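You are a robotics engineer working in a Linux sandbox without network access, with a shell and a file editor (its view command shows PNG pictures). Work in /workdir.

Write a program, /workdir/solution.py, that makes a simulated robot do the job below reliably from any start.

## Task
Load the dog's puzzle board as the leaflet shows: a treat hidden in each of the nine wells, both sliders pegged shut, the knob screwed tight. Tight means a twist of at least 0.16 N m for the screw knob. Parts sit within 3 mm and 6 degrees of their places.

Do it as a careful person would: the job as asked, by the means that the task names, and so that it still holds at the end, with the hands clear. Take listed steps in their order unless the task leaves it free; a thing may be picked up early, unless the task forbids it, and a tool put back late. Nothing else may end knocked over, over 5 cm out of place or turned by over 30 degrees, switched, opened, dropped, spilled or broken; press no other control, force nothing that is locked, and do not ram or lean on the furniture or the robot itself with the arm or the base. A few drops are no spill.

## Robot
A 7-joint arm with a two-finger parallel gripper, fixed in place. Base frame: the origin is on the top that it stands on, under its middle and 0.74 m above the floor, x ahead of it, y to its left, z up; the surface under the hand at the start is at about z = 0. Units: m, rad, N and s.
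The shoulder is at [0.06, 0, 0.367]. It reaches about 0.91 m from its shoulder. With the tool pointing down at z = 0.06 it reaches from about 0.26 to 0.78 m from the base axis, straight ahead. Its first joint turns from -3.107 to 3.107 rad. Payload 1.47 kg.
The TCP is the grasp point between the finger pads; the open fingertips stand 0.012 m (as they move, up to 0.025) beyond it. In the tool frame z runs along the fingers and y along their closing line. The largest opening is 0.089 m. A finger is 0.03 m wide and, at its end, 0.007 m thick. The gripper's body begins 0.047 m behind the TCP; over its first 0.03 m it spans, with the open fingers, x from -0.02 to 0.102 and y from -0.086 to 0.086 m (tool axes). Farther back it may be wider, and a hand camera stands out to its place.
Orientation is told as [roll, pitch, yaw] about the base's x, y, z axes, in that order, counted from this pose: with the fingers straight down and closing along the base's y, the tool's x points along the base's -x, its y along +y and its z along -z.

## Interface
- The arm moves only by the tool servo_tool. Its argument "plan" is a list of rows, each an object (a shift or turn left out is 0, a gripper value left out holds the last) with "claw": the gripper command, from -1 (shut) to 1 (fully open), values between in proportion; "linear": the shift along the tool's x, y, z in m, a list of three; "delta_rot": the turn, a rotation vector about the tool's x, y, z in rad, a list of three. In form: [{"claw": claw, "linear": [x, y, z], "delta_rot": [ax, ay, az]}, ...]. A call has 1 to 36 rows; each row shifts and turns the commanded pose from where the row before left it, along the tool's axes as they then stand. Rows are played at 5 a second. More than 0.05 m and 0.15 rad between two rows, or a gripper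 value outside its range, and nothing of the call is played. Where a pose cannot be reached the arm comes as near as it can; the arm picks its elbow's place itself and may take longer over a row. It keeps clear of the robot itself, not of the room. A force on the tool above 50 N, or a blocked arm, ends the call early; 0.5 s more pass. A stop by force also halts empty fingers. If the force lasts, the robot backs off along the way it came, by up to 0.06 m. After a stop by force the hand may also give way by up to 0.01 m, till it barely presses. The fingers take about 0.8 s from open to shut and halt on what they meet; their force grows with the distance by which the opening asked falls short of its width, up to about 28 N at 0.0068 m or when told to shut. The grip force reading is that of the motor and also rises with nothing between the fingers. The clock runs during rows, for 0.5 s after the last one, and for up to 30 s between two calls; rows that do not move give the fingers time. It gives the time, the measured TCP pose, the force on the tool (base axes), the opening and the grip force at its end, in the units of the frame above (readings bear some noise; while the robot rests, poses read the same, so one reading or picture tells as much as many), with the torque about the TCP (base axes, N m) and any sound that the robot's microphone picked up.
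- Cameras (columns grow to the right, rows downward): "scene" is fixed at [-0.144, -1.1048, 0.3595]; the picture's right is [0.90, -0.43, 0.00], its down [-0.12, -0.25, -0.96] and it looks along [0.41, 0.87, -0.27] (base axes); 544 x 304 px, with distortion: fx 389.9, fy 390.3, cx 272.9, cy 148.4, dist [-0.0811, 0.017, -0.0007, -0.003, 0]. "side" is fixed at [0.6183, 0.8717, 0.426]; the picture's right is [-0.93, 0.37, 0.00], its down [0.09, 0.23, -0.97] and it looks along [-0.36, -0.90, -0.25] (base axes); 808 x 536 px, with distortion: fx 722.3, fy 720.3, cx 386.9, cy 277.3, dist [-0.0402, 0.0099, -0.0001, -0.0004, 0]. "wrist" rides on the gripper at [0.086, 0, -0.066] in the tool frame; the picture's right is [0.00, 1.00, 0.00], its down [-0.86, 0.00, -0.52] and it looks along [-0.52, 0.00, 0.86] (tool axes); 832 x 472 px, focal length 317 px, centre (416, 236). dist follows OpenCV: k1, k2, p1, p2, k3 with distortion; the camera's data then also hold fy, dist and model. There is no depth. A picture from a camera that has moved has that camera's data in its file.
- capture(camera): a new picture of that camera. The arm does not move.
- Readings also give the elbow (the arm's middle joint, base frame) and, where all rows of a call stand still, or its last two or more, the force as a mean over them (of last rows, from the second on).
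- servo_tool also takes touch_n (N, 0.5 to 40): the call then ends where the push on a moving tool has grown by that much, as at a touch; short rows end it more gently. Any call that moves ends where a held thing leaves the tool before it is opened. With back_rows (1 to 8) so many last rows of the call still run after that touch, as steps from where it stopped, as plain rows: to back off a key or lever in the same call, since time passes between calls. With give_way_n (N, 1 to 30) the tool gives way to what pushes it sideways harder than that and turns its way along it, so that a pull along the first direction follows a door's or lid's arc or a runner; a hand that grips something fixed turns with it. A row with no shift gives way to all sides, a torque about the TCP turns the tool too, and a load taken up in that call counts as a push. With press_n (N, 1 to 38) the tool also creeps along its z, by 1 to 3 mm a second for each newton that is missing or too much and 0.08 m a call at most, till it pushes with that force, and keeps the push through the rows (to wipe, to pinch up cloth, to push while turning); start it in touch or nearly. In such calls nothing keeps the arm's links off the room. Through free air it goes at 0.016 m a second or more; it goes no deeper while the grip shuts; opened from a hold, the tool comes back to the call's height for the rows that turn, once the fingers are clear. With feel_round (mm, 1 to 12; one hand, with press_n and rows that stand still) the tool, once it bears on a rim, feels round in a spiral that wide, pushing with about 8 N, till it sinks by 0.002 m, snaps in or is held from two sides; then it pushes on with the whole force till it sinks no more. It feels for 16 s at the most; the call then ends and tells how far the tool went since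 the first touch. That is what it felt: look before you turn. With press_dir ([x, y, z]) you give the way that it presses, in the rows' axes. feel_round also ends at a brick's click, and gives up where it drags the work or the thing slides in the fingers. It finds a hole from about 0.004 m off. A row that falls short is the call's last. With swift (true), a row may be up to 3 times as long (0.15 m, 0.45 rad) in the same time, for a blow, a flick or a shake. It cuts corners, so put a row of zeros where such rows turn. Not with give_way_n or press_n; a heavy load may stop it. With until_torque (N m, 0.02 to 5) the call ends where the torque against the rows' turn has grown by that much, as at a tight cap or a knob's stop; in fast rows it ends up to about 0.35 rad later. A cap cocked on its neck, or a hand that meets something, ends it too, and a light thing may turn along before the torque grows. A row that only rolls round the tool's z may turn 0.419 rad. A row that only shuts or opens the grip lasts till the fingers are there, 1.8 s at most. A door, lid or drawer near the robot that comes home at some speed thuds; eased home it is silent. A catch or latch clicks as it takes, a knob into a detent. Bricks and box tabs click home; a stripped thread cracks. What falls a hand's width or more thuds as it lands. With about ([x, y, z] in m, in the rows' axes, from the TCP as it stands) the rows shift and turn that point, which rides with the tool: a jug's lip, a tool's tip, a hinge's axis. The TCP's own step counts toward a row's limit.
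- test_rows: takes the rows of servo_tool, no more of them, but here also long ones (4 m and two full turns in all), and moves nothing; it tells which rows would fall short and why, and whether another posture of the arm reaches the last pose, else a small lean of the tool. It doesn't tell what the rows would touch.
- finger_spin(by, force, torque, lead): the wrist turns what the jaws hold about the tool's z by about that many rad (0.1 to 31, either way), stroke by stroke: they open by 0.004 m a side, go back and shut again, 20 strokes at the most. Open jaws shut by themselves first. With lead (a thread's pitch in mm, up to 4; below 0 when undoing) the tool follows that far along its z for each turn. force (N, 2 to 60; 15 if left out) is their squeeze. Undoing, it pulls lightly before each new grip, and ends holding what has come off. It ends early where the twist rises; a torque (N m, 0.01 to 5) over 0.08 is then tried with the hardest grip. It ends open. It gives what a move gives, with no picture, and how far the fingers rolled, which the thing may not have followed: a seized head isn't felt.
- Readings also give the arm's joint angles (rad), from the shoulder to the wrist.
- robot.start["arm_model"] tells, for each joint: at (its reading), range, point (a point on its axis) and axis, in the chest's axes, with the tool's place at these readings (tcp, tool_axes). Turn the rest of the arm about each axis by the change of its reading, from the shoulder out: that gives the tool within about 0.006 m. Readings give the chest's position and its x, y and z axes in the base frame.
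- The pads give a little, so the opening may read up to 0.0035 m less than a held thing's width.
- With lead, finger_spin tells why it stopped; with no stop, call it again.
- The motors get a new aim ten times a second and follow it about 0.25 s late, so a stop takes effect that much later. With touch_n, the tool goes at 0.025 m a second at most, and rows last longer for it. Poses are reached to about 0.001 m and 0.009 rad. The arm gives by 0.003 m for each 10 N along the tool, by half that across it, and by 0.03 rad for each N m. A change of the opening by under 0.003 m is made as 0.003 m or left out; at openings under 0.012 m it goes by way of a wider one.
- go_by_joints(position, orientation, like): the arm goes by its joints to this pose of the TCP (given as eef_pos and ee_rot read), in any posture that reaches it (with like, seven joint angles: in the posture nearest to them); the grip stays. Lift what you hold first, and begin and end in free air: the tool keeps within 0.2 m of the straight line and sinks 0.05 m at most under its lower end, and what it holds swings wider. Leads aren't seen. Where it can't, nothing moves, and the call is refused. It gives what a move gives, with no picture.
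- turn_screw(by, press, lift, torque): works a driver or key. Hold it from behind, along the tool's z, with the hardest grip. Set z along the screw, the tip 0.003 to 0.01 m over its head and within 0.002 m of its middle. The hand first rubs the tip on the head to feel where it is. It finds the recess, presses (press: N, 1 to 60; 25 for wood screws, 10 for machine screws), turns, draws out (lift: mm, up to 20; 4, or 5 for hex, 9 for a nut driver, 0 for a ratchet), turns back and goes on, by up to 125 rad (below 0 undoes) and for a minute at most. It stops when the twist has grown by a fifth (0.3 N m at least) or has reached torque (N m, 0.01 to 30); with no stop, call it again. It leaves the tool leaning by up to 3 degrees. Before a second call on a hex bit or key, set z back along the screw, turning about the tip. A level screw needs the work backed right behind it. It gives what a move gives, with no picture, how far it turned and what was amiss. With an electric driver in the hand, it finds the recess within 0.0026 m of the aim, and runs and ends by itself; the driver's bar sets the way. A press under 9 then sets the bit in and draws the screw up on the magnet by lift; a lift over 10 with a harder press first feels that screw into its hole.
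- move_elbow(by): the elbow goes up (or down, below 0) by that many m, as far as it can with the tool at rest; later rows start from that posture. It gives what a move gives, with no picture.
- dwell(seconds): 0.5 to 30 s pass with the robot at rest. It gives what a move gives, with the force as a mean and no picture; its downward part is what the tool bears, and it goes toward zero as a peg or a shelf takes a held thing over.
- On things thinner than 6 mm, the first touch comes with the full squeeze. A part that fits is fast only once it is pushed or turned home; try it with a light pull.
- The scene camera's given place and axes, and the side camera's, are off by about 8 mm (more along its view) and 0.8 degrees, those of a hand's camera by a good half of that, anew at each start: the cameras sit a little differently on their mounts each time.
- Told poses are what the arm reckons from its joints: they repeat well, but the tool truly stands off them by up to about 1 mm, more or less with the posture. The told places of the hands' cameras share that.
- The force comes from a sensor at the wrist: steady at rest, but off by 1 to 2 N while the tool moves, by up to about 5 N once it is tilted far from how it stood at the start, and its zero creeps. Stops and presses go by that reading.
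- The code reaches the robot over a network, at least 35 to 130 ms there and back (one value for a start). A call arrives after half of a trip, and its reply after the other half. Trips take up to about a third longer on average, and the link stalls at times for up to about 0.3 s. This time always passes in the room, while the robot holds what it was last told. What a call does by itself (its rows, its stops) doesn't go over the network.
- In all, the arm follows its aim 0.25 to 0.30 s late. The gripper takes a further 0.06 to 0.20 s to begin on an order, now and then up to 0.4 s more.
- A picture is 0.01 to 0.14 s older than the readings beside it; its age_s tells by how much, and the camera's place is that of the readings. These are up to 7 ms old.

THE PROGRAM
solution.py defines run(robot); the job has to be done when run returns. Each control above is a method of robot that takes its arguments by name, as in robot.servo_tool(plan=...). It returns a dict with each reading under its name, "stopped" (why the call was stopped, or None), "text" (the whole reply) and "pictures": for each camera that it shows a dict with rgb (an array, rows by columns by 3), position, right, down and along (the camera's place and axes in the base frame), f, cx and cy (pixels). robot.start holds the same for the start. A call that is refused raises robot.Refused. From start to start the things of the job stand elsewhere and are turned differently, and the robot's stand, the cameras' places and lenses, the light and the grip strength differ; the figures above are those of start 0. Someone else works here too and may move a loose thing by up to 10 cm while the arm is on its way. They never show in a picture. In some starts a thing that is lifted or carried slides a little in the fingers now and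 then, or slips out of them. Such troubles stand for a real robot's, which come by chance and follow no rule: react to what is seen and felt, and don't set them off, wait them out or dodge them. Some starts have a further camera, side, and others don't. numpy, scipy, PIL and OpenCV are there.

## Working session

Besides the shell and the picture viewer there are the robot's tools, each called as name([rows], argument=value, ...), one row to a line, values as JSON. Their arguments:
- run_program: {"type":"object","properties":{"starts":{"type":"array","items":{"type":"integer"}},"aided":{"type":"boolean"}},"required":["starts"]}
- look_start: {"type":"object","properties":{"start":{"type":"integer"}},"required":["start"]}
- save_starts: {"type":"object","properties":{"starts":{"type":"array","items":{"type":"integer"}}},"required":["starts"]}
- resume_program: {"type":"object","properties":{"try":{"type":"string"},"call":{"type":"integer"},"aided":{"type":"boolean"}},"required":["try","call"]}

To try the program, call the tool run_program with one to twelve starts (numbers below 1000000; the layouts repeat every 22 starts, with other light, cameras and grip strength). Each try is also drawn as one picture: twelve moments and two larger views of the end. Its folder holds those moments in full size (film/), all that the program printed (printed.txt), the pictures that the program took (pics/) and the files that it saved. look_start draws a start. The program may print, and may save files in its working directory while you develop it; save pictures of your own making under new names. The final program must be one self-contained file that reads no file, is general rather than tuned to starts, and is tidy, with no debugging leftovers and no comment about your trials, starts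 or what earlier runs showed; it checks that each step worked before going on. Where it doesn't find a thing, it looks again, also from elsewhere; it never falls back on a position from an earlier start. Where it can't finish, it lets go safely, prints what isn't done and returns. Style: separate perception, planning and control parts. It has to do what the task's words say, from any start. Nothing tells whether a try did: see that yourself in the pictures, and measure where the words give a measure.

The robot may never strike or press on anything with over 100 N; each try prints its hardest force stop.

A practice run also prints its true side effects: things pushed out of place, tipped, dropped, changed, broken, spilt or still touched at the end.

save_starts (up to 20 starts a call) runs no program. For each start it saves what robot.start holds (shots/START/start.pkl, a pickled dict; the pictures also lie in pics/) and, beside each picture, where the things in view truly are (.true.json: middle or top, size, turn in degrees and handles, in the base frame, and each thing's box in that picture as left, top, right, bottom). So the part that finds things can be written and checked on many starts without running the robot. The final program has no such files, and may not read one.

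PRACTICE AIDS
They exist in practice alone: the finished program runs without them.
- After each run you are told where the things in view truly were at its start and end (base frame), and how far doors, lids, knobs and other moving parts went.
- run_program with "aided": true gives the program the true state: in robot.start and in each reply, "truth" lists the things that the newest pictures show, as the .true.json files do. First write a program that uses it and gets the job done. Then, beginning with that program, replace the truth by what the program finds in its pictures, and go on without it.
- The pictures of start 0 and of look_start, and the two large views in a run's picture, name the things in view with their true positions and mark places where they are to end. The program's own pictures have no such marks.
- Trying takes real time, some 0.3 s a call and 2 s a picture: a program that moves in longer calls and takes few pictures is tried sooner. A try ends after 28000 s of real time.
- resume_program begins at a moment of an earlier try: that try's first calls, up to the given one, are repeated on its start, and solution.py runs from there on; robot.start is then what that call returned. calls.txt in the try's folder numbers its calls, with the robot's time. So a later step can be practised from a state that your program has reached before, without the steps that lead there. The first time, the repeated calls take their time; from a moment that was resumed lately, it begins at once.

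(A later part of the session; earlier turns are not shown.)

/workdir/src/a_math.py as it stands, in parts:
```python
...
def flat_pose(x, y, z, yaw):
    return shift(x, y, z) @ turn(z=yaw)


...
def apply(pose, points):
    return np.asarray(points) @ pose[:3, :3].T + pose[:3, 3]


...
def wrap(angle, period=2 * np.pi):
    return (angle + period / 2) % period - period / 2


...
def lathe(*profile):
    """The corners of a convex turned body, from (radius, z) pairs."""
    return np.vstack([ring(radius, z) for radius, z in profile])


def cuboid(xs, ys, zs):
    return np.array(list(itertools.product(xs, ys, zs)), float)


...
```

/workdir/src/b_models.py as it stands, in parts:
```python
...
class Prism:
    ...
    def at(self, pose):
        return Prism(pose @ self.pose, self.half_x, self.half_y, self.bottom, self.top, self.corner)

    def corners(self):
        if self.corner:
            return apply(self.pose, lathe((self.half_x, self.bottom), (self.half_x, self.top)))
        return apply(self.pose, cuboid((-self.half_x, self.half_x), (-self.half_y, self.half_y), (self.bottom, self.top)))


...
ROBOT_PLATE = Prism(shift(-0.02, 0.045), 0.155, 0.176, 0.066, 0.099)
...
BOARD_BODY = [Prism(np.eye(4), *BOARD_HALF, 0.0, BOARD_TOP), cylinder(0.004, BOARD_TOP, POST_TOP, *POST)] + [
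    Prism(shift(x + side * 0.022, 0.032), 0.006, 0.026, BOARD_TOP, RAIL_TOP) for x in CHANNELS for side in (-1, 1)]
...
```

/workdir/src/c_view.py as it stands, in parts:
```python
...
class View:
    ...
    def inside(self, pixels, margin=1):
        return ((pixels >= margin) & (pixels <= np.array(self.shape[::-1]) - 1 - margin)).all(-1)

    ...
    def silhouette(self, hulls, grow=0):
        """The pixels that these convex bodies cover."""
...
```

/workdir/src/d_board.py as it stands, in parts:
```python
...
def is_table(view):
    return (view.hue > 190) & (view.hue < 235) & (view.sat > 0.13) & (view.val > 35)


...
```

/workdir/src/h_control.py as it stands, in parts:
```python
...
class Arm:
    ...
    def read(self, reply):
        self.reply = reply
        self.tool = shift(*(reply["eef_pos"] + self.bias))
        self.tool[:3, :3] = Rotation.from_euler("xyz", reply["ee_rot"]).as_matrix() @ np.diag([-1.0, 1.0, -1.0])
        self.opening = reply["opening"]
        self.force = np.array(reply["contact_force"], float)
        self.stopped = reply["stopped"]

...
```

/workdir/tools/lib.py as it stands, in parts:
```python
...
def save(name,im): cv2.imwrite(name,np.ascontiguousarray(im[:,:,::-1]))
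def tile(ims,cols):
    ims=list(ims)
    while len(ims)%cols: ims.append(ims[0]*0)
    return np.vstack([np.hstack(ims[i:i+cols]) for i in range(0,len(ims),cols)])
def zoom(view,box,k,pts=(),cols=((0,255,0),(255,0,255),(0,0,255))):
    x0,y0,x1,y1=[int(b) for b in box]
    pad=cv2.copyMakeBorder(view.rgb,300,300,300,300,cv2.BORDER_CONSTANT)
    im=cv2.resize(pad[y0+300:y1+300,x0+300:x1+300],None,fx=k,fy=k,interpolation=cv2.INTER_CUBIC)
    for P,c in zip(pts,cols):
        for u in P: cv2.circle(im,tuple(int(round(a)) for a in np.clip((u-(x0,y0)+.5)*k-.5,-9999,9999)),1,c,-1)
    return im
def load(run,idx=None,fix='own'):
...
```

run_program(starts=[7,9,21,3,5,12,20,17], aided=true)

```text
start 7: the program ran to its end; ended at 38 s after 33 calls; force stops 0; side effects: none; picture: runs/008_start7/film.png
truly, at the start (base frame, m): puzzle board middle [0.349, -0.311, 0.031], turned -4.0 degrees; liver treat middle [0.006, -0.45, 0.012], turned -25.0 degrees; liver treat middle [0.051, -0.461, 0.012], turned -8.0 degrees; liver treat middle [0.096, -0.471, 0.012], turned -14.0 degrees; liver treat middle [0.017, -0.405, 0.012], turned -20.0 degrees; liver treat middle [0.062, -0.416, 0.012], turned -3.0 degrees; liver treat middle [0.107, -0.427, 0.012], turned -9.0 degrees; liver treat middle [0.028, -0.36, 0.012], turned -15.0 degrees; liver treat middle [0.073, -0.371, 0.012], turned -21.0 degrees; liver treat middle [0.118, -0.382, 0.012], turned -4.0 degrees; cover cup middle [0.575, -0.1, 0.024], turned 83.0 degrees; cover cup middle [0.644, -0.063, 0.024], turned 104.0 degrees; cover cup middle [0.724, -0.117, 0.024], turned 121.0 degrees; bone block middle [0.605, -0.269, 0.013], turned 0.0 degrees; bone block middle [0.689, -0.283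, 0.013], turned -7.0 degrees; slider lid middle [0.577, -0.449, 0.016], turned -6.0 degrees
truly, at the end (base frame, m): puzzle board middle [0.349, -0.311, 0.031], turned -4.0 degrees; liver treat middle [0.006, -0.45, 0.012], turned -25.0 degrees; liver treat middle [0.051, -0.461, 0.012], turned -8.0 degrees; liver treat middle [0.096, -0.471, 0.012], turned -14.0 degrees; liver treat middle [0.017, -0.405, 0.012], turned -20.0 degrees; liver treat middle [0.062, -0.416, 0.012], turned -3.0 degrees; liver treat middle [0.107, -0.427, 0.012], turned -9.0 degrees; liver treat middle [0.028, -0.36, 0.012], turned -15.0 degrees; liver treat middle [0.073, -0.371, 0.012], turned -21.0 degrees; liver treat middle [0.118, -0.382, 0.012], turned -4.0 degrees; cover cup middle [0.575, -0.1, 0.024], turned 83.0 degrees; cover cup middle [0.644, -0.063, 0.024], turned 104.0 degrees; cover cup middle [0.724, -0.117, 0.024], turned 121.0 degrees; bone block middle [0.605, -0.269, 0.013], turned 0.0 degrees; bone block middle [0.689, -0.283, 0.013], turned -7.0 degrees; slider lid middle [0.577, -0.449, 0.016], turned -6.0 degrees
[3 p0] board [ 0.3507 -0.3116] -3.4647634831396363 1
[12 p3] leaflet (array([ 0.3834, -0.0441]), np.float64(0.38511858223281253)) wall (0.19884157637419075, np.float64(-0.569811076318561))
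[15 p4] cal [-0.785, 0.091, -0.063, 2.492, 0.0, 0.559, 1.773] [ 0.3252 -0.3021  0.1585]
[18 p5] cal [-0.899, 0.209, 0.105, 2.433, -0.024, 0.501, 0.007] [ 0.3568 -0.2975  0.1334]
[21 p6] cal [-1.009, 0.091, 0.286, 2.492, -0.059, 0.56, -1.723] [ 0.3624 -0.2646  0.1591]
[21 p6] [ 0.3488 -0.3099] -4.127324518707025 [ 0.7643 -2.7443 12.9783] [ 0.7131 -4.564  10.6234] [True, True, True, True, True, True] [0.43 0.54 0.15 0.3  0.38 0.32]
[24 p7] view [-1.592, -0.003, -0.367, 2.922, 1.585, 0.504, -2.704] [ 0.0112 -0.2598  0.0974]
[27 p8] view [-0.67, 0.66, 0.18, 1.936, 1.065, 0.321, -1.794] [ 0.5955 -0.2709  0.0991]
[30 p9] view [-0.702, 0.84, 0.016, 1.614, 0.949, 0.412, -1.529] [ 0.6017 -0.4124  0.0997]
[33 p10] view [-0.44, 1.028, -0.072, 1.312, 0.813, 0.41, -1.157] [ 0.7273 -0.3389  0.0978]
real 31 cpu 2

start 9: the program ran to its end; ended at 51 s after 86 calls; force stops 0; side effects: none; picture: runs/008_start9/film.png
truly, at the start (base frame, m): puzzle board middle [0.465, 0.128, 0.031], turned -135.0 degrees; liver treat middle [0.691, 0.408, 0.012], turned -171.0 degrees; liver treat middle [0.648, 0.392, 0.012], turned -154.0 degrees; liver treat middle [0.605, 0.376, 0.012], turned -160.0 degrees; liver treat middle [0.707, 0.365, 0.012], turned -166.0 degrees; liver treat middle [0.664, 0.349, 0.012], turned -149.0 degrees; liver treat middle [0.621, 0.333, 0.012], turned -155.0 degrees; liver treat middle [0.723, 0.321, 0.012], turned -161.0 degrees; liver treat middle [0.68, 0.305, 0.012], turned -167.0 degrees; liver treat middle [0.637, 0.289, 0.012], turned -150.0 degrees; cover cup middle [0.403, -0.113, 0.024], turned -46.0 degrees; cover cup middle [0.343, -0.155, 0.024], turned -33.0 degrees; cover cup middle [0.37, -0.275, 0.024], turned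 -23.0 degrees; bone block middle [0.338, -0.06, 0.013], turned -147.0 degrees; bone block middle [0.275, -0.115, 0.013], turned -152.0 degrees; slider lid middle [0.288, 0.019, 0.016], turned -141.0 degrees
truly, at the end (base frame, m): puzzle board middle [0.465, 0.128, 0.031], turned -135.0 degrees; liver treat middle [0.691, 0.408, 0.012], turned -171.0 degrees; liver treat middle [0.648, 0.392, 0.012], turned -154.0 degrees; liver treat middle [0.605, 0.376, 0.012], turned -160.0 degrees; liver treat middle [0.707, 0.365, 0.012], turned -166.0 degrees; liver treat middle [0.664, 0.349, 0.012], turned -149.0 degrees; liver treat middle [0.621, 0.333, 0.012], turned -155.0 degrees; liver treat middle [0.723, 0.321, 0.012], turned -161.0 degrees; liver treat middle [0.68, 0.305, 0.012], turned -167.0 degrees; liver treat middle [0.637, 0.289, 0.012], turned -150.0 degrees; cover cup middle [0.403, -0.113, 0.024], turned -46.0 degrees; cover cup middle [0.343, -0.155, 0.024], turned -33.0 degrees; cover cup middle [0.37, -0.275, 0.024], turned -23.0 degrees; bone block middle [0.338, -0.06, 0.013], turned -147.0 degrees; bone block middle [0.275, -0.115, 0.013], turned -152.0 degrees; slider lid middle [0.288, 0.019, 0.016], turned -141.0 degrees
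[3 p0] board [0.4697 0.12  ] -134.16220713245738 1
[12 p3] leaflet (array([ 0.5803, -0.043 ]), np.float64(-139.6271791353061)) wall (0.7506718796175966, np.float64(-134.2795730474184))
[15 p4] cal [0.229, 0.168, -0.047, 2.386, 0.014, 0.588, 1.744] [0.4843 0.0775 0.1583]
[18 p5] cal [0.038, 0.288, 0.199, 2.318, -0.106, 0.546, 0.058] [0.4971 0.1093 0.1327]
[21 p6] cal [-0.204, 0.187, 0.501, 2.391, -0.162, 0.586, -1.672] [0.4711 0.1298 0.1588]
[21 p6] [0.4657 0.1282] -134.47208210685577 [-4.794  -2.5593  8.6048] [-6.1455 -9.4304  3.1603] [True, True, True, True, True, True] [0.33 0.45 0.61 0.22 0.57 0.3 ]
[24 p7] view [-0.033, 1.07, 0.539, 1.347, 0.11, 0.672, -1.431] [0.682  0.3096 0.0969]
[28 p8] view [-2.552, 0.702, 1.082, 2.962, -0.984, 0.143, -1.031] [ 0.2858 -0.1411  0.0961]
[45 p9] view [-1.827, 0.731, 1.597, 2.934, -1.159, 1.03, 0.384] [ 0.2397 -0.0066  0.0944]
[86 p10] view [-2.944, 0.234, 1.887, 2.927, -0.63, 0.515, 0.077] [ 0.1985 -0.1873  0.1016]
real 48 cpu 2

start 21: the program ran to its end; ended at 38 s after 34 calls; force stops 0; side effects: none; picture: runs/008_start21/film.png
truly, at the start (base frame, m): puzzle board middle [0.326, 0.096, 0.031], turned -34.0 degrees; liver treat middle [-0.013, 0.266, 0.012], turned -36.0 degrees; liver treat middle [0.028, 0.247, 0.012], turned -19.0 degrees; liver treat middle [0.07, 0.227, 0.012], turned -25.0 degrees; liver treat middle [0.007, 0.308, 0.012], turned -31.0 degrees; liver treat middle [0.048, 0.288, 0.012], turned -14.0 degrees; liver treat middle [0.09, 0.269, 0.012], turned -20.0 degrees; liver treat middle [0.026, 0.35, 0.012], turned -26.0 degrees; liver treat middle [0.068, 0.33, 0.012], turned -32.0 degrees; liver treat middle [0.109, 0.31, 0.012], turned -15.0 degrees; cover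 cup middle [0.547, -0.008, 0.024], turned 53.0 degrees; cover cup middle [0.58, -0.083, 0.024], turned 57.0 degrees; cover cup middle [0.652, -0.006, 0.024], turned 39.0 degrees; bone block middle [0.483, -0.067, 0.013], turned -46.0 degrees; bone block middle [0.557, -0.152, 0.013], turned -48.0 degrees; slider lid middle [0.413, -0.135, 0.016], turned -60.0 degrees
truly, at the end (base frame, m): puzzle board middle [0.326, 0.096, 0.031], turned -34.0 degrees; liver treat middle [-0.013, 0.266, 0.012], turned -36.0 degrees; liver treat middle [0.028, 0.247, 0.012], turned -19.0 degrees; liver treat middle [0.07, 0.227, 0.012], turned -25.0 degrees; liver treat middle [0.007, 0.308, 0.012], turned -31.0 degrees; liver treat middle [0.048, 0.288, 0.012], turned -14.0 degrees; liver treat middle [0.09, 0.269, 0.012], turned -20.0 degrees; liver treat middle [0.026, 0.35, 0.012], turned -26.0 degrees; liver treat middle [0.068, 0.33, 0.012], turned -32.0 degrees; liver treat middle [0.109, 0.31, 0.012], turned -15.0 degrees; cover cup middle [0.547, -0.008, 0.024], turned 53.0 degrees; cover cup middle [0.58, -0.083, 0.024], turned 57.0 degrees; cover cup middle [0.652, -0.006, 0.024], turned 39.0 degrees; bone block middle [0.483, -0.067, 0.013], turned -46.0 degrees; bone block middle [0.557, -0.152, 0.013], turned -48.0 degrees; slider lid middle [0.413, -0.135, 0.016], turned -60.0 degrees
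[3 p0] board [0.3292 0.0987] -34.07375719252552 1
[12 p3] leaflet (array([0.4643, 0.2313]), np.float64(-37.68741702972565)) wall (0.7351000553120643, np.float64(-45.581502207083645))
[15 p4] cal [-0.333, -0.302, 0.71, 2.843, 0.372, 0.565, 1.347] [0.3425 0.0877 0.1602]
[18 p5] cal [-0.094, -0.093, 0.527, 2.813, 0.099, 0.415, -0.185] [0.3464 0.1233 0.1328]
[21 p6] cal [0.166, -0.251, 0.36, 2.861, 0.18, 0.517, -1.74] [0.3222 0.1391 0.1584]
[21 p6] [0.3271 0.0969] -33.93661072796253 [ 0.5317  2.2683 13.2946] [ 8.4033  2.6835 -2.1738] [True, True, True, True, True, True] [0.9  0.27 1.01 0.5  0.6  0.68]
[24 p7] view [1.161, -0.065, 0.7, 3.011, 1.15, -0.016, -0.862] [0.0692 0.2658 0.1068]
[27 p8] view [0.756, 0.593, -0.623, 2.234, 2.211, 0.218, -1.861] [ 0.5579 -0.0039  0.0956]
[30 p9] view [0.674, 0.541, -0.792, 2.398, 2.344, 0.288, -1.984] [ 0.4925 -0.1262  0.0979]
[34 p10] view [0.293, 0.724, -0.387, 1.941, 1.782, 0.084, -1.436] [ 0.6367 -0.1273  0.0982]
real 32 cpu 2

start 3: the program ran to its end; ended at 36 s after 33 calls; force stops 0; side effects: none; picture: runs/008_start3/film.png
truly, at the start (base frame, m): puzzle board middle [0.224, -0.244, 0.031], turned -84.0 degrees; liver treat middle [0.215, 0.119, 0.012], turned -129.0 degrees; liver treat middle [0.194, 0.078, 0.012], turned -112.0 degrees; liver treat middle [0.172, 0.038, 0.012], turned -118.0 degrees; liver treat middle [0.256, 0.097, 0.012], turned -124.0 degrees; liver treat middle [0.234, 0.057, 0.012], turned -107.0 degrees; liver treat middle [0.213, 0.016, 0.012], turned -113.0 degrees; liver treat middle [0.296, 0.076, 0.012], turned -119.0 degrees; liver treat middle [0.275, 0.035, 0.012], turned -125.0 degrees; liver treat middle [0.253, -0.006, 0.012], turned -108.0 degrees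; cover cup middle [0.343, -0.458, 0.024], turned 7.0 degrees; cover cup middle [0.357, -0.565, 0.024], turned 2.0 degrees; cover cup middle [0.436, -0.659, 0.024], turned -1.0 degrees; bone block middle [0.272, -0.48, 0.013], turned -95.0 degrees; bone block middle [0.297, -0.565, 0.013], turned -89.0 degrees; slider lid middle [0.214, -0.484, 0.016], turned -92.0 degrees
truly, at the end (base frame, m): puzzle board middle [0.224, -0.244, 0.031], turned -84.0 degrees; liver treat middle [0.215, 0.119, 0.012], turned -129.0 degrees; liver treat middle [0.194, 0.078, 0.012], turned -112.0 degrees; liver treat middle [0.172, 0.038, 0.012], turned -118.0 degrees; liver treat middle [0.256, 0.097, 0.012], turned -124.0 degrees; liver treat middle [0.234, 0.057, 0.012], turned -107.0 degrees; liver treat middle [0.213, 0.016, 0.012], turned -113.0 degrees; liver treat middle [0.296, 0.076, 0.012], turned -119.0 degrees; liver treat middle [0.275, 0.035, 0.012], turned -125.0 degrees; liver treat middle [0.253, -0.006, 0.012], turned -108.0 degrees; cover cup middle [0.343, -0.458, 0.024], turned 7.0 degrees; cover cup middle [0.357, -0.565, 0.024], turned 2.0 degrees; cover cup middle [0.436, -0.659, 0.024], turned -1.0 degrees; bone block middle [0.272, -0.48, 0.013], turned -95.0 degrees; bone block middle [0.297, -0.565, 0.013], turned -89.0 degrees; slider lid middle [0.214, -0.484, 0.016], turned -92.0 degrees
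[3 p0] board [ 0.2213 -0.2486] -84.34728147167462 1
[12 p3] leaflet (array([ 0.4421, -0.4194]), np.float64(-75.82902845581097)) wall (0.7202586136689118, np.float64(-89.96198740237128))
[15 p4] cal [-0.707, -0.23, -0.36, 2.84, -0.164, 0.524, 1.707] [ 0.2135 -0.2581  0.1585]
[18 p5] cal [-0.431, -0.089, -0.538, 2.808, -0.101, 0.408, 0.166] [ 0.244  -0.2542  0.1333]
[21 p6] cal [-0.236, -0.279, -0.681, 2.838, -0.351, 0.55, -1.381] [ 0.2568 -0.2237  0.1588]
[21 p6] [ 0.2231 -0.2438] -84.3228285740584 [-6.7655  0.3577  8.2563] [3.6744 3.0597 0.7365] [True, True, True, True, True, True] [0.82 0.59 1.34 0.53 0.45 0.45]
[24 p7] view [0.871, -0.3, -1.297, 3.053, 0.099, 0.606, -2.541] [0.2129 0.0291 0.0977]
[27 p8] view [1.255, -0.686, -2.475, 2.145, 0.457, 0.192, -1.574] [ 0.2819 -0.5054  0.0996]
[30 p9] view [0.953, -0.667, -2.449, 2.197, 0.539, 0.178, -1.658] [ 0.1376 -0.5291  0.0963]
[33 p10] view [1.4, -0.867, -2.71, 1.696, 0.401, 0.332, -1.342] [ 0.2297 -0.6426  0.0985]
real 31 cpu 1

start 5: the program ran to its end; ended at 39 s after 33 calls; force stops 0; side effects: none; picture: runs/008_start5/film.png
truly, at the start (base frame, m): puzzle board middle [0.266, 0.065, 0.031], turned -94.0 degrees; liver treat middle [0.172, 0.413, 0.012], turned -112.0 degrees; liver treat middle [0.164, 0.368, 0.012], turned -95.0 degrees; liver treat middle [0.155, 0.322, 0.012], turned -101.0 degrees; liver treat middle [0.217, 0.404, 0.012], turned -107.0 degrees; liver treat middle [0.209, 0.359, 0.012], turned -90.0 degrees; liver treat middle [0.2, 0.314, 0.012], turned -96.0 degrees; liver treat middle [0.263, 0.395, 0.012], turned -102.0 degrees; liver treat middle [0.254, 0.35, 0.012], turned -108.0 degrees; liver treat middle [0.245, 0.305, 0.012], turned -91.0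 degrees; cover cup middle [0.364, -0.167, 0.024], turned 6.0 degrees; cover cup middle [0.354, -0.235, 0.024], turned 6.0 degrees; cover cup middle [0.378, -0.311, 0.024], turned 32.0 degrees; bone block middle [0.297, -0.151, 0.013], turned -84.0 degrees; bone block middle [0.292, -0.278, 0.013], turned -100.0 degrees; slider lid middle [0.13, -0.204, 0.016], turned -119.0 degrees
truly, at the end (base frame, m): puzzle board middle [0.266, 0.065, 0.031], turned -94.0 degrees; liver treat middle [0.172, 0.413, 0.012], turned -112.0 degrees; liver treat middle [0.164, 0.368, 0.012], turned -95.0 degrees; liver treat middle [0.155, 0.322, 0.012], turned -101.0 degrees; liver treat middle [0.217, 0.404, 0.012], turned -107.0 degrees; liver treat middle [0.209, 0.359, 0.012], turned -90.0 degrees; liver treat middle [0.2, 0.314, 0.012], turned -96.0 degrees; liver treat middle [0.263, 0.395, 0.012], turned -102.0 degrees; liver treat middle [0.254, 0.35, 0.012], turned -108.0 degrees; liver treat middle [0.245, 0.305, 0.012], turned -91.0 degrees; cover cup middle [0.364, -0.167, 0.024], turned 6.0 degrees; cover cup middle [0.354, -0.235, 0.024], turned 6.0 degrees; cover cup middle [0.378, -0.311, 0.024], turned 32.0 degrees; bone block middle [0.297, -0.151, 0.013], turned -84.0 degrees; bone block middle [0.292, -0.278, 0.013], turned -100.0 degrees; slider lid middle [0.13, -0.204, 0.016], turned -119.0 degrees
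[3 p0] board [0.2621 0.0674] -94.05894529343091 1
[12 p3] leaflet (array([ 0.4338, -0.0053]), np.float64(-100.2124574411061)) wall (0.7117086390202538, np.float64(-89.80372416289615))
[15 p4] cal [-0.213, -0.583, 0.527, 3.072, 0.48, 0.642, 1.419] [0.2835 0.0349 0.1575]
[18 p5] cal [0.117, -0.328, 0.216, 3.044, 0.166, 0.421, -0.098] [0.2944 0.0663 0.1337]
[21 p6] cal [0.492, -0.557, -0.14, 3.093, -0.126, 0.597, -1.614] [0.2686 0.0875 0.1593]
[21 p6] [0.266  0.0643] -94.21977834416663 [ 0.0352 -1.8642 -6.6718] [0.4082 5.9711 4.2663] [True, True, True, True, True, True] [1.85 0.54 1.09 0.96 0.35 0.68]
[24 p7] view [1.068, 0.293, -0.215, 2.503, 1.545, 0.508, -2.416] [0.2985 0.3348 0.0979]
[27 p8] view [0.157, 0.133, -1.07, 2.831, 1.794, 0.555, -2.615] [ 0.2738 -0.2202  0.0987]
[30 p9] view [-0.398, -0.23, -1.031, 3.03, 0.88, 0.251, -2.279] [ 0.1393 -0.2285  0.1028]
[33 p10] view [-0.278, 0.408, -1.038, 2.623, 1.67, 0.794, -2.503] [ 0.1973 -0.3454  0.0981]
real 33 cpu 1

start 12: the program ran to its end; ended at 37 s after 33 calls; force stops 0; side effects: none; picture: runs/008_start12/film.png
truly, at the start (base frame, m): puzzle board middle [0.252, -0.25, 0.031], turned -103.0 degrees; liver treat middle [0.183, 0.093, 0.012], turned -89.0 degrees; liver treat middle [0.193, 0.048, 0.012], turned -72.0 degrees; liver treat middle [0.203, 0.003, 0.012], turned -78.0 degrees; liver treat middle [0.228, 0.103, 0.012], turned -84.0 degrees; liver treat middle [0.238, 0.058, 0.012], turned -67.0 degrees; liver treat middle [0.248, 0.013, 0.012], turned -73.0 degrees; liver treat middle [0.273, 0.113, 0.012], turned -79.0 degrees; liver treat middle [0.283, 0.068, 0.012], turned -85.0 degrees; liver treat middle [0.293, 0.023, 0.012], turned -68.0 degrees; cover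 cup middle [0.39, -0.476, 0.024], turned 3.0 degrees; cover cup middle [0.376, -0.568, 0.024], turned 1.0 degrees; cover cup middle [0.402, -0.673, 0.024], turned -7.0 degrees; bone block middle [0.282, -0.48, 0.013], turned -86.0 degrees; bone block middle [0.286, -0.603, 0.013], turned -92.0 degrees; slider lid middle [0.193, -0.498, 0.016], turned -81.0 degrees
truly, at the end (base frame, m): puzzle board middle [0.252, -0.25, 0.031], turned -103.0 degrees; liver treat middle [0.183, 0.093, 0.012], turned -89.0 degrees; liver treat middle [0.193, 0.048, 0.012], turned -72.0 degrees; liver treat middle [0.203, 0.003, 0.012], turned -78.0 degrees; liver treat middle [0.228, 0.103, 0.012], turned -84.0 degrees; liver treat middle [0.238, 0.058, 0.012], turned -67.0 degrees; liver treat middle [0.248, 0.013, 0.012], turned -73.0 degrees; liver treat middle [0.273, 0.113, 0.012], turned -79.0 degrees; liver treat middle [0.283, 0.068, 0.012], turned -85.0 degrees; liver treat middle [0.293, 0.023, 0.012], turned -68.0 degrees; cover cup middle [0.39, -0.476, 0.024], turned 3.0 degrees; cover cup middle [0.376, -0.568, 0.024], turned 1.0 degrees; cover cup middle [0.402, -0.673, 0.024], turned -7.0 degrees; bone block middle [0.282, -0.48, 0.013], turned -86.0 degrees; bone block middle [0.286, -0.603, 0.013], turned -92.0 degrees; slider lid middle [0.193, -0.498, 0.016], turned -81.0 degrees
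[3 p0] board [ 0.2558 -0.2485] -102.66088871583585 1
[12 p3] leaflet (array([ 0.4823, -0.2661]), np.float64(-93.58107735927501)) wall (0.7304474539528731, np.float64(-89.85685169092467))
[15 p4] cal [-1.534, -0.159, 0.618, 2.751, 0.182, 0.534, 1.536] [ 0.2503 -0.2642  0.1587]
[18 p5] cal [-1.339, 0.003, 0.482, 2.712, -0.014, 0.426, -0.065] [ 0.2838 -0.2579  0.133 ]
[21 p6] cal [-1.251, -0.147, 0.496, 2.751, 0.141, 0.522, -1.665] [ 0.2935 -0.2297  0.1591]
[21 p6] [ 0.2529 -0.2497] -103.0264243675854 [ 2.4998 -1.4098  4.0183] [-1.4757  2.5096  7.1295] [True, True, True, True, True, True] [1.68 0.39 1.62 0.88 1.02 0.74]
[24 p7] view [-0.709, 0.003, 0.482, 2.901, 1.222, 0.586, -2.693] [0.3124 0.0135 0.0993]
[27 p8] view [-1.274, 0.599, -0.129, 2.005, 1.157, 0.621, -2.103] [ 0.2182 -0.5282  0.0952]
[30 p9] view [-1.454, 0.497, -0.223, 2.176, 1.288, 0.63, -2.258] [ 0.0723 -0.504   0.0979]
[33 p10] view [-1.382, 0.803, -0.234, 1.662, 1.122, 0.698, -1.895] [ 0.1221 -0.639   0.0988]
real 31 cpu 1

start 20: the program ran to its end; ended at 41 s after 34 calls; force stops 0; side effects: none; picture: runs/008_start20/film.png
truly, at the start (base frame, m): puzzle board middle [0.248, 0.07, 0.031], turned -89.0 degrees; liver treat middle [0.197, 0.415, 0.012], turned -115.0 degrees; liver treat middle [0.186, 0.37, 0.012], turned -98.0 degrees; liver treat middle [0.175, 0.325, 0.012], turned -104.0 degrees; liver treat middle [0.242, 0.404, 0.012], turned -110.0 degrees; liver treat middle [0.231, 0.359, 0.012], turned -93.0 degrees; liver treat middle [0.22, 0.314, 0.012], turned -99.0 degrees; liver treat middle [0.287, 0.392, 0.012], turned -105.0 degrees; liver treat middle [0.276, 0.348, 0.012], turned -111.0 degrees; liver treat middle [0.264, 0.303, 0.012], turned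 -94.0 degrees; cover cup middle [0.345, -0.187, 0.024], turned -22.0 degrees; cover cup middle [0.355, -0.26, 0.024], turned 0.0 degrees; cover cup middle [0.351, -0.362, 0.024], turned -4.0 degrees; bone block middle [0.283, -0.15, 0.013], turned -88.0 degrees; bone block middle [0.263, -0.257, 0.013], turned -90.0 degrees; slider lid middle [0.122, -0.187, 0.016], turned -84.0 degrees
truly, at the end (base frame, m): puzzle board middle [0.248, 0.07, 0.031], turned -89.0 degrees; liver treat middle [0.197, 0.415, 0.012], turned -115.0 degrees; liver treat middle [0.186, 0.37, 0.012], turned -98.0 degrees; liver treat middle [0.175, 0.325, 0.012], turned -104.0 degrees; liver treat middle [0.242, 0.404, 0.012], turned -110.0 degrees; liver treat middle [0.231, 0.359, 0.012], turned -93.0 degrees; liver treat middle [0.22, 0.314, 0.012], turned -99.0 degrees; liver treat middle [0.287, 0.392, 0.012], turned -105.0 degrees; liver treat middle [0.276, 0.348, 0.012], turned -111.0 degrees; liver treat middle [0.264, 0.303, 0.012], turned -94.0 degrees; cover cup middle [0.345, -0.187, 0.024], turned -22.0 degrees; cover cup middle [0.355, -0.26, 0.024], turned 0.0 degrees; cover cup middle [0.351, -0.362, 0.024], turned -4.0 degrees; bone block middle [0.283, -0.15, 0.013], turned -88.0 degrees; bone block middle [0.263, -0.257, 0.013], turned -90.0 degrees; slider lid middle [0.122, -0.187, 0.016], turned -84.0 degrees
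[3 p0] board [0.2437 0.0735] -89.02422273087672 1
[12 p3] leaflet (array([ 0.4377, -0.1045]), np.float64(-80.47921155915952)) wall (0.7196155616852464, np.float64(-88.8825925544116))
[15 p4] cal [0.108, -0.56, 0.154, 3.098, 0.131, 0.606, 1.442] [0.277  0.0454 0.1576]
[18 p5] cal [0.45, -0.354, -0.175, 3.068, -0.129, 0.426, 0.141] [0.2829 0.0758 0.1329]
[21 p6] cal [0.759, -0.623, -0.447, 3.101, -0.435, 0.656, -1.354] [0.2561 0.0962 0.1586]
[21 p6] [0.2474 0.0692] -89.04565271814197 [ 1.7306 -0.9132 -4.1647] [-1.7789  7.2274  3.0554] [True, True, True, True, True, True] [1.57 0.59 2.08 0.9  0.91 0.96]
[24 p7] view [1.792, 0.447, -0.909, 2.499, 1.532, 0.833, -2.496] [0.2613 0.3447 0.0986]
[28 p8] view [1.101, -0.232, -2.072, 2.779, 1.347, 0.33, -2.566] [ 0.2832 -0.2204  0.0967]
[31 p9] view [0.902, 0.147, -2.208, 2.958, 1.309, 0.524, -2.539] [ 0.1475 -0.2319  0.1031]
[34 p10] view [0.969, -0.358, -2.208, 2.62, 1.445, 0.185, -2.466] [ 0.2164 -0.3404  0.097 ]
real 34 cpu 2

start 17: the program ran to its end; ended at 41 s after 35 calls; force stops 0; side effects: none; picture: runs/008_start17/film.png
truly, at the start (base frame, m): puzzle board middle [0.252, -0.075, 0.031], turned -84.0 degrees; liver treat middle [0.177, 0.316, 0.012], turned -119.0 degrees; liver treat middle [0.163, 0.273, 0.012], turned -102.0 degrees; liver treat middle [0.148, 0.229, 0.012], turned -108.0 degrees; liver treat middle [0.221, 0.302, 0.012], turned -114.0 degrees; liver treat middle [0.206, 0.258, 0.012], turned -97.0 degrees; liver treat middle [0.192, 0.215, 0.012], turned -103.0 degrees; liver treat middle [0.264, 0.287, 0.012], turned -109.0 degrees; liver treat middle [0.25, 0.244, 0.012], turned -115.0 degrees; liver treat middle [0.235, 0.2, 0.012], turned -98.0 degrees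; cover cup middle [0.422, -0.271, 0.024], turned -10.0 degrees; cover cup middle [0.342, -0.309, 0.024], turned 10.0 degrees; cover cup middle [0.458, -0.393, 0.024], turned 15.0 degrees; bone block middle [0.267, -0.297, 0.013], turned -101.0 degrees; bone block middle [0.27, -0.394, 0.013], turned -98.0 degrees; slider lid middle [0.163, -0.293, 0.016], turned -86.0 degrees
truly, at the end (base frame, m): puzzle board middle [0.252, -0.075, 0.031], turned -84.0 degrees; liver treat middle [0.177, 0.316, 0.012], turned -119.0 degrees; liver treat middle [0.163, 0.273, 0.012], turned -102.0 degrees; liver treat middle [0.148, 0.229, 0.012], turned -108.0 degrees; liver treat middle [0.221, 0.302, 0.012], turned -114.0 degrees; liver treat middle [0.206, 0.258, 0.012], turned -97.0 degrees; liver treat middle [0.192, 0.215, 0.012], turned -103.0 degrees; liver treat middle [0.264, 0.287, 0.012], turned -109.0 degrees; liver treat middle [0.25, 0.244, 0.012], turned -115.0 degrees; liver treat middle [0.235, 0.2, 0.012], turned -98.0 degrees; cover cup middle [0.422, -0.271, 0.024], turned -10.0 degrees; cover cup middle [0.342, -0.309, 0.024], turned 10.0 degrees; cover cup middle [0.458, -0.393, 0.024], turned 15.0 degrees; bone block middle [0.267, -0.297, 0.013], turned -101.0 degrees; bone block middle [0.27, -0.394, 0.013], turned -98.0 degrees; slider lid middle [0.163, -0.293, 0.016], turned -86.0 degrees
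[3 p0] board [ 0.2549 -0.0704] -84.5627844137754 1
[12 p3] leaflet (array([ 0.4904, -0.0312]), np.float64(-96.57673003701284)) wall (0.7169749516196804, np.float64(-88.65081387103645))
[15 p4] cal [-0.394, -0.531, -0.073, 3.086, -0.073, 0.583, 1.702] [ 0.2657 -0.098   0.1576]
[18 p5] cal [0.0, -0.347, -0.443, 3.039, -0.358, 0.445, 0.175] [ 0.2887 -0.0784  0.1338]
[22 p6] cal [0.257, -0.654, -0.681, 3.072, -0.627, 0.705, -1.389] [ 0.2776 -0.0472  0.1593]
[22 p6] [ 0.2515 -0.0742] -84.3015545587647 [ 2.5528  3.8998 -4.7185] [-1.884   0.2757 -3.3694] [True, True, True, True, True, True] [0.99 0.44 1.27 0.65 0.84 0.6 ]
[26 p7] view [2.079, -0.168, -1.452, 2.941, 1.515, 0.344, -2.695] [0.2311 0.1954 0.0977]
[29 p8] view [1.532, -0.379, -2.578, 2.463, 1.271, 0.304, -2.327] [ 0.3093 -0.3464  0.0968]
[32 p9] view [1.269, -0.241, -2.62, 2.611, 1.751, 0.293, -2.562] [ 0.1672 -0.3596  0.0986]
[35 p10] view [1.466, -0.534, -2.615, 2.231, 1.372, 0.098, -2.089] [ 0.2589 -0.4721  0.0986]
real 34 cpu 1
```

```bash
cd /workdir && cat > /tmp/c.py <<'E'
exec(open('/workdir/tools/lib.py').read())
H={'liver treat':[cuboid((-.005,.005),(-.005,.005),(.003,.013))],'cover cup':[lathe((.018,.003),(.018,.022)),lathe((.005,.03),(.005,.045))],'bone block':[cuboid((-.027,.027),(-.014,.014),(.003,.023))],'slider lid':[cuboid((-.017,.017),(-.017,.017),(.002,.006)),lathe((.005,.01),(.005,.028))],'puzzle board':[cuboid((-.155,.155),(-.1,.1),(.003,.035))]}
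for run in sorted(glob.glob('runs/008_*')):
    V=load(run,fix='last');S={}
    for v in V[4:]:
        for t in v.info['truth']['wrist'] if isinstance(v.info['truth'],dict) else v.info['truth']:
            if t['name'] not in H: continue
            P=flat_pose(*t['centre'][:2],t['foot_top_z'][0],np.radians(t['yaw']))
            m=v.silhouette([apply(P,h) for h in H[t['name']]])&~v.fingers
            if t['name']!='puzzle board': m&=~v.silhouette([BOARD_BODY[0].at(v.info['board']).corners(),ROBOT_PLATE.corners()],3)
            if t['name']=='bone block': m&=v.sat>.3
            S.setdefault(t['name'],[]).append(np.c_[wrap(v.hue[m]-100,360)+100,v.sat[m],v.val[m]])
        m=is_table(v)&(v.sat<.5)
        S.setdefault('table',[]).append(np.c_[v.hue[m],v.sat[m],v.val[m]][::20])
    o=run[9:]
    for k,a in sorted(S.items()):
        a=np.vstack(a);q=np.percentile(a,[3,50,97] if k not in('table','puzzle board') else [.3,50,99.7],0)
        o+=f" | {k.split()[-1]} h{q[:,0].round().astype(int)} s{(q[:,1]*100).astype(int)} v{q[:,2].astype(int)}"
    print(o.replace('  ',' '))
E
python3 /tmp/c.py
```

```text
start12 | block h[215 216 218] s[40 54 65] v[ 89 183 234] | cup h[0 3 4] s[54 69 77] v[116 181 246] | treat h[16 18 25] s[43 54 63] v[ 54 139 180] | board h[-26 33 201] s[ 0 42 66] v[ 55 224 254] | lid h[118 121 130] s[30 36 48] v[ 89 149 185] | table h[204 209 219] s[13 25 47] v[ 39 171 232]
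start17 | block h[216 218 221] s[35 49 64] v[ 59 159 196] | cup h[-2 2 4] s[54 68 76] v[100 151 197] | treat h[15 18 24] s[41 50 59] v[ 44 119 174] | board h[-54 33 262] s[ 0 41 68] v[ 47 190 254] | lid h[121 126 138] s[28 40 52] v[ 64 128 177] | table h[205 210 223] s[14 29 47] v[ 36 148 225]
start20 | block h[216 217 219] s[37 49 66] v[ 88 205 224] | cup h[-1 3 4] s[51 66 75] v[112 193 236] | treat h[14 17 22] s[41 49 57] v[ 42 133 190] | board h[-29 32 58] s[ 0 40 64] v[ 57 201 254] | lid h[123 125 136] s[28 34 51] v[ 64 167 195] | table h[199 210 222] s[14 27 48] v[ 44 167 254]
start21 | block h[216 217 219] s[40 49 66] v[ 55 172 210] | cup h[0 3 4] s[51 66 77] v[102 166 218] | treat h[15 17 24] s[45 52 58] v[ 44 114 153] | board h[ 25 34 250] s[ 0 40 68] v[ 19 191 252] | lid h[124 126 134] s[30 36 52] v[ 64 139 167] | table h[207 209 219] s[14 29 47] v[ 40 155 211]
start3 | block h[216 218 221] s[37 54 67] v[ 88 186 207] | cup h[-2 2 3] s[51 67 76] v[106 171 219] | treat h[14 16 22] s[47 52 56] v[ 44 104 145] | board h[-63 32 260] s[ 1 40 64] v[ 55 199 252] | lid h[123 126 134] s[28 34 50] v[ 64 142 175] | table h[208 212 224] s[14 29 48] v[ 36 163 226]
start5 | block h[217 218 220] s[39 51 64] v[ 79 165 186] | cup h[0 2 4] s[58 68 78] v[101 159 198] | treat h[14 17 23] s[46 55 66] v[ 39 111 157] | board h[-25 31 34] s[ 3 42 68] v[ 51 194 251] | lid h[120 123 133] s[30 34 50] v[ 59 130 150] | table h[209 212 223] s[14 28 47] v[ 38 142 193]
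start7 | block h[217 219 221] s[40 58 70] v[101 172 202] | cup h[-3 0 3] s[61 67 75] v[106 142 180] | treat h[ 8 14 23] s[39 48 52] v[ 43 120 172] | board h[-38 31 262] s[ 0 36 63] v[ 52 197 254] | lid h[132 134 142] s[30 38 54] v[ 72 151 178] | table h[208 214 227] s[15 33 47] v[ 36 168 215]
start9 | block h[215 218 220] s[38 53 67] v[ 54 145 172] | cup h[0 3 5] s[61 69 78] v[ 94 149 189] | treat h[16 18 22] s[53 56 59] v[ 49 108 141] | board h[19 33 52] s[ 0 44 70] v[ 48 184 253] | lid h[116 121 130] s[30 37 51] v[ 53 127 160] | table h[206 209 220] s[16 27 47] v[ 48 132 177]
```

```bash
cd /workdir && cat > /tmp/c.py <<'E'
exec(open('/workdir/tools/lib.py').read())
def between(v,h,s,val=(0,256)):
    hue=wrap(v.hue-100,360)+100
    return (hue>h[0])&(hue<h[1])&(v.sat>s[0])&(v.sat<=s[1])&(v.val>val[0])&(v.val<val[1])
ims=[]
for run,idx in (('runs/008_start7',(2,8)),('runs/008_start20',(1,7)),('runs/008_start9',(2,8))):
    V=load(run,idx,fix='last')
    for i in idx:
        v=V[i];t=is_table(v);ts,tv=np.median(v.sat[t]),np.median(v.val[t])
        o=(v.rgb*.35).astype(np.uint8)
        for m,c in ((between(v,(-12,8),(.5,1),(40,256)),(255,0,0)),(between(v,(7,24.5),(.36,.66),(35,256)),(255,0,255)),(between(v,(15,30),(.64,1),(70,256)),(255,140,0)),(between(v,(41,60),(.45,1),(70,256)),(255,255,0)),(between(v,(100,160),(.22,1),(35,256)),(0,255,0)),(between(v,(211,235),(ts+.14,1),(40,256)),(0,100,255)),((v.sat<.25)&(v.val<.62*tv)&~v.fingers,(255,255,255))):
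            o[m]=c
        ims.append(cv2.resize(o,None,fx=.9,fy=.9,interpolation=cv2.INTER_AREA))
save('/tmp/a.png',tile(ims,2))
E
python3 /tmp/c.py
```

```text
(no output)
```

View /tmp/a.png

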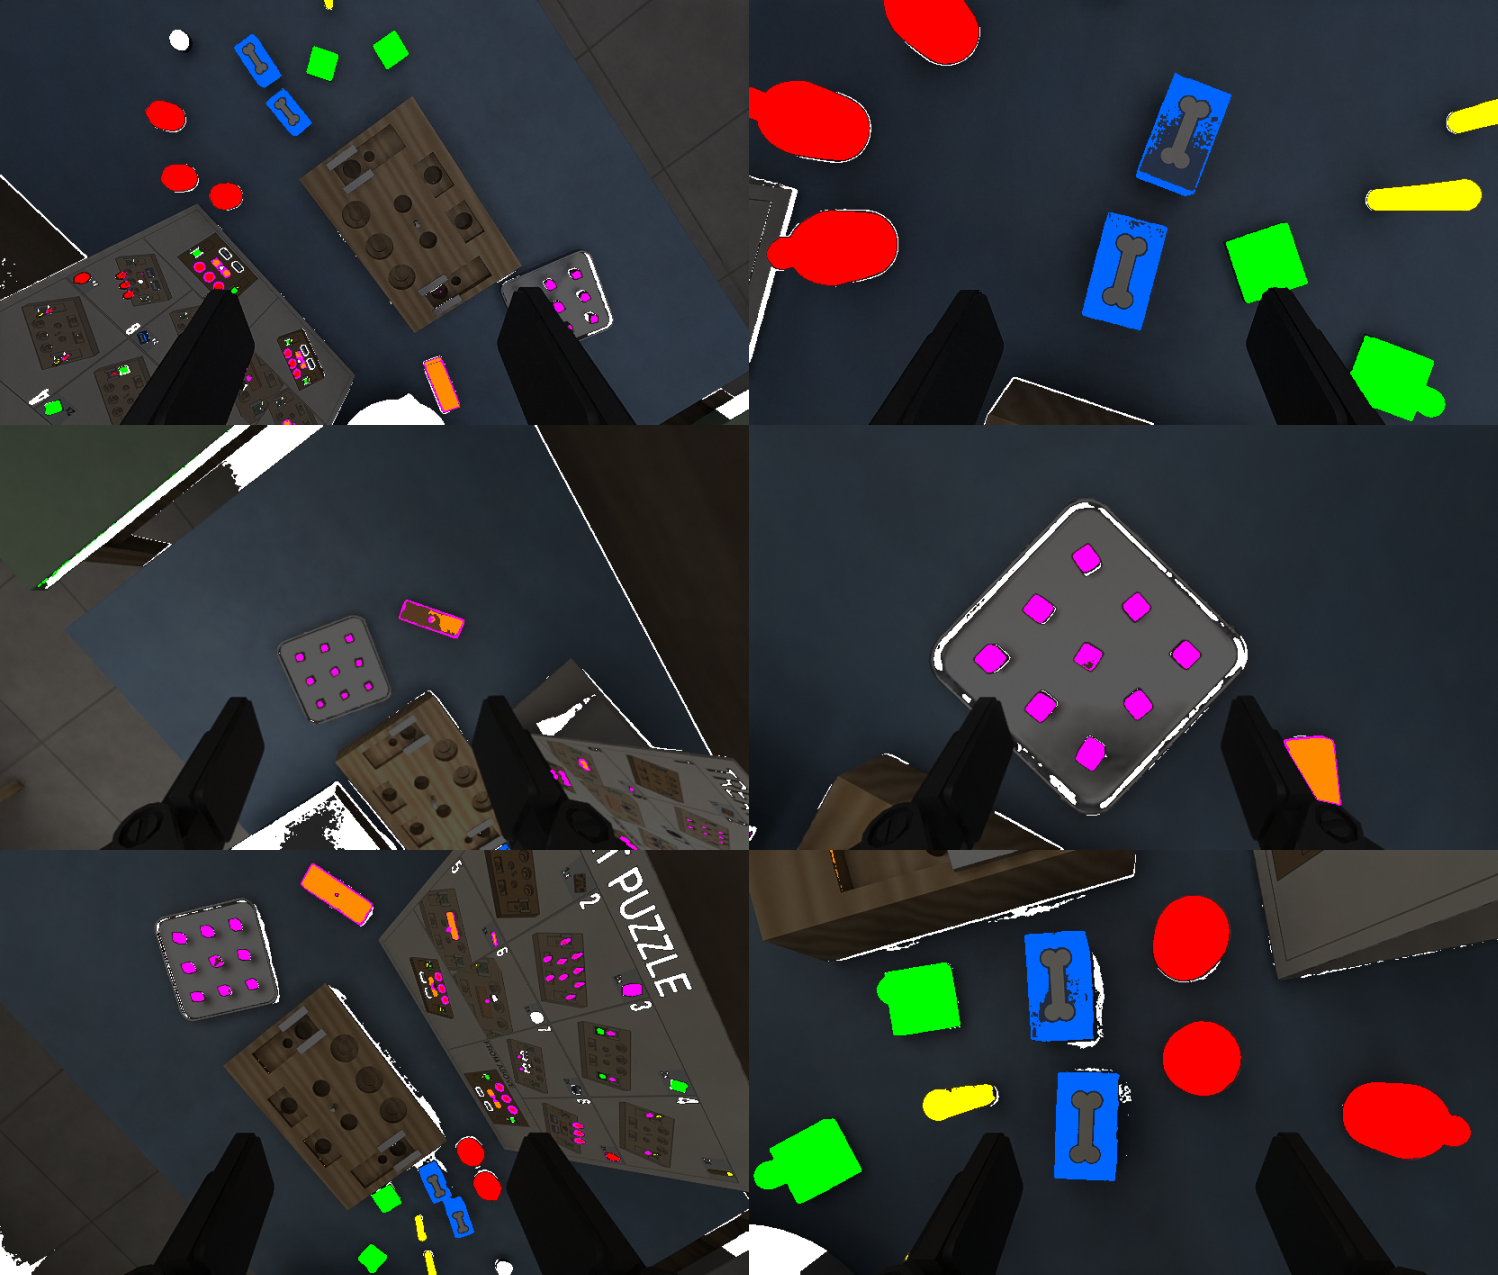

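```bash
cd /workdir && cat > /tmp/c.py <<'E'
exec(open('/workdir/tools/lib.py').read())
V7=load('runs/008_start7',fix='last');V20=load('runs/008_start20',fix='last')
def st(v,x,y,r=3):
    s=np.s_[y-r:y+r+1,x-r:x+r+1];return [round(float(np.median(a[s])),2) for a in (v.hue,v.sat,v.val)]
v=V7[8];print('block top',st(v,478,180),st(v,505,115),'table',st(v,400,150),st(v,560,150),st(v,440,222))
v=V20[1];print('bar',st(v,455,208),st(v,505,222))
v=V20[7];print('treat',st(v,378,262,2),st(v,374,250,2),st(v,376,148),st(v,625,365))
ims=[zoom(V20[7],(330,210,430,310),4)]
# knob and bar close-ups
for run in sorted(glob.glob('runs/008_*')):
    V=load(run,fix='last')
    for i,v in enumerate(V[4:]):
        t=is_table(v);tv=np.median(v.val[t])
        m=cv2.morphologyEx(((v.sat<.3)&(v.val<.62*tv)&~v.fingers).astype(np.uint8),cv2.MORPH_OPEN,np.ones((9,9)))
        n,l,s,c=cv2.connectedComponentsWithStats(m)
        for k in range(1,n):
            if 1300<s[k,4]<4500 and .7<s[k,2]/s[k,3]<1.4 and s[k,4]>.68*s[k,2]*s[k,3] and len(ims)<8 and v.inside(c[k],40):
                x,y=c[k];z=zoom(v,(x-50,y-50,x+50,y+50),4);ims.append((255*(z/255)**.7).astype(np.uint8)[:400,:400]);print(run,i+4,c[k].round(),st(v,int(x),int(y),12),tv)
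save('/tmp/a.png',tile(ims,4))
E
python3 /tmp/c.py
```

```text
block top [19.14, 0.03, 245.77] [220.38, 0.02, 245.94] table [212.97, 0.32, 161.79] [213.89, 0.31, 171.73] [217.66, 0.3, 117.47]
bar [25.24, 0.6, 246.65] [25.29, 0.67, 235.78]
treat [23.87, 0.51, 171.05] [16.74, 0.47, 145.46] [16.92, 0.48, 139.66] [25.65, 0.77, 214.81]
runs/008_start12 8 [709. 335.] [21.3, 0.05, 95.82] 164.17834
runs/008_start12 10 [449. 212.] [19.3, 0.05, 103.21] 192.60278
runs/008_start17 8 [660. 135.] [66.09, 0.03, 61.3] 142.03036
runs/008_start17 10 [321.  63.] [53.89, 0.03, 59.12] 154.47946
runs/008_start20 9 [704. 102.] [332.73, 0.02, 96.48] 196.18488
runs/008_start3 8 [747. 154.] [319.51, 0.03, 95.31] 168.2123
runs/008_start3 10 [447. 115.] [328.11, 0.03, 80.12] 171.21909
```

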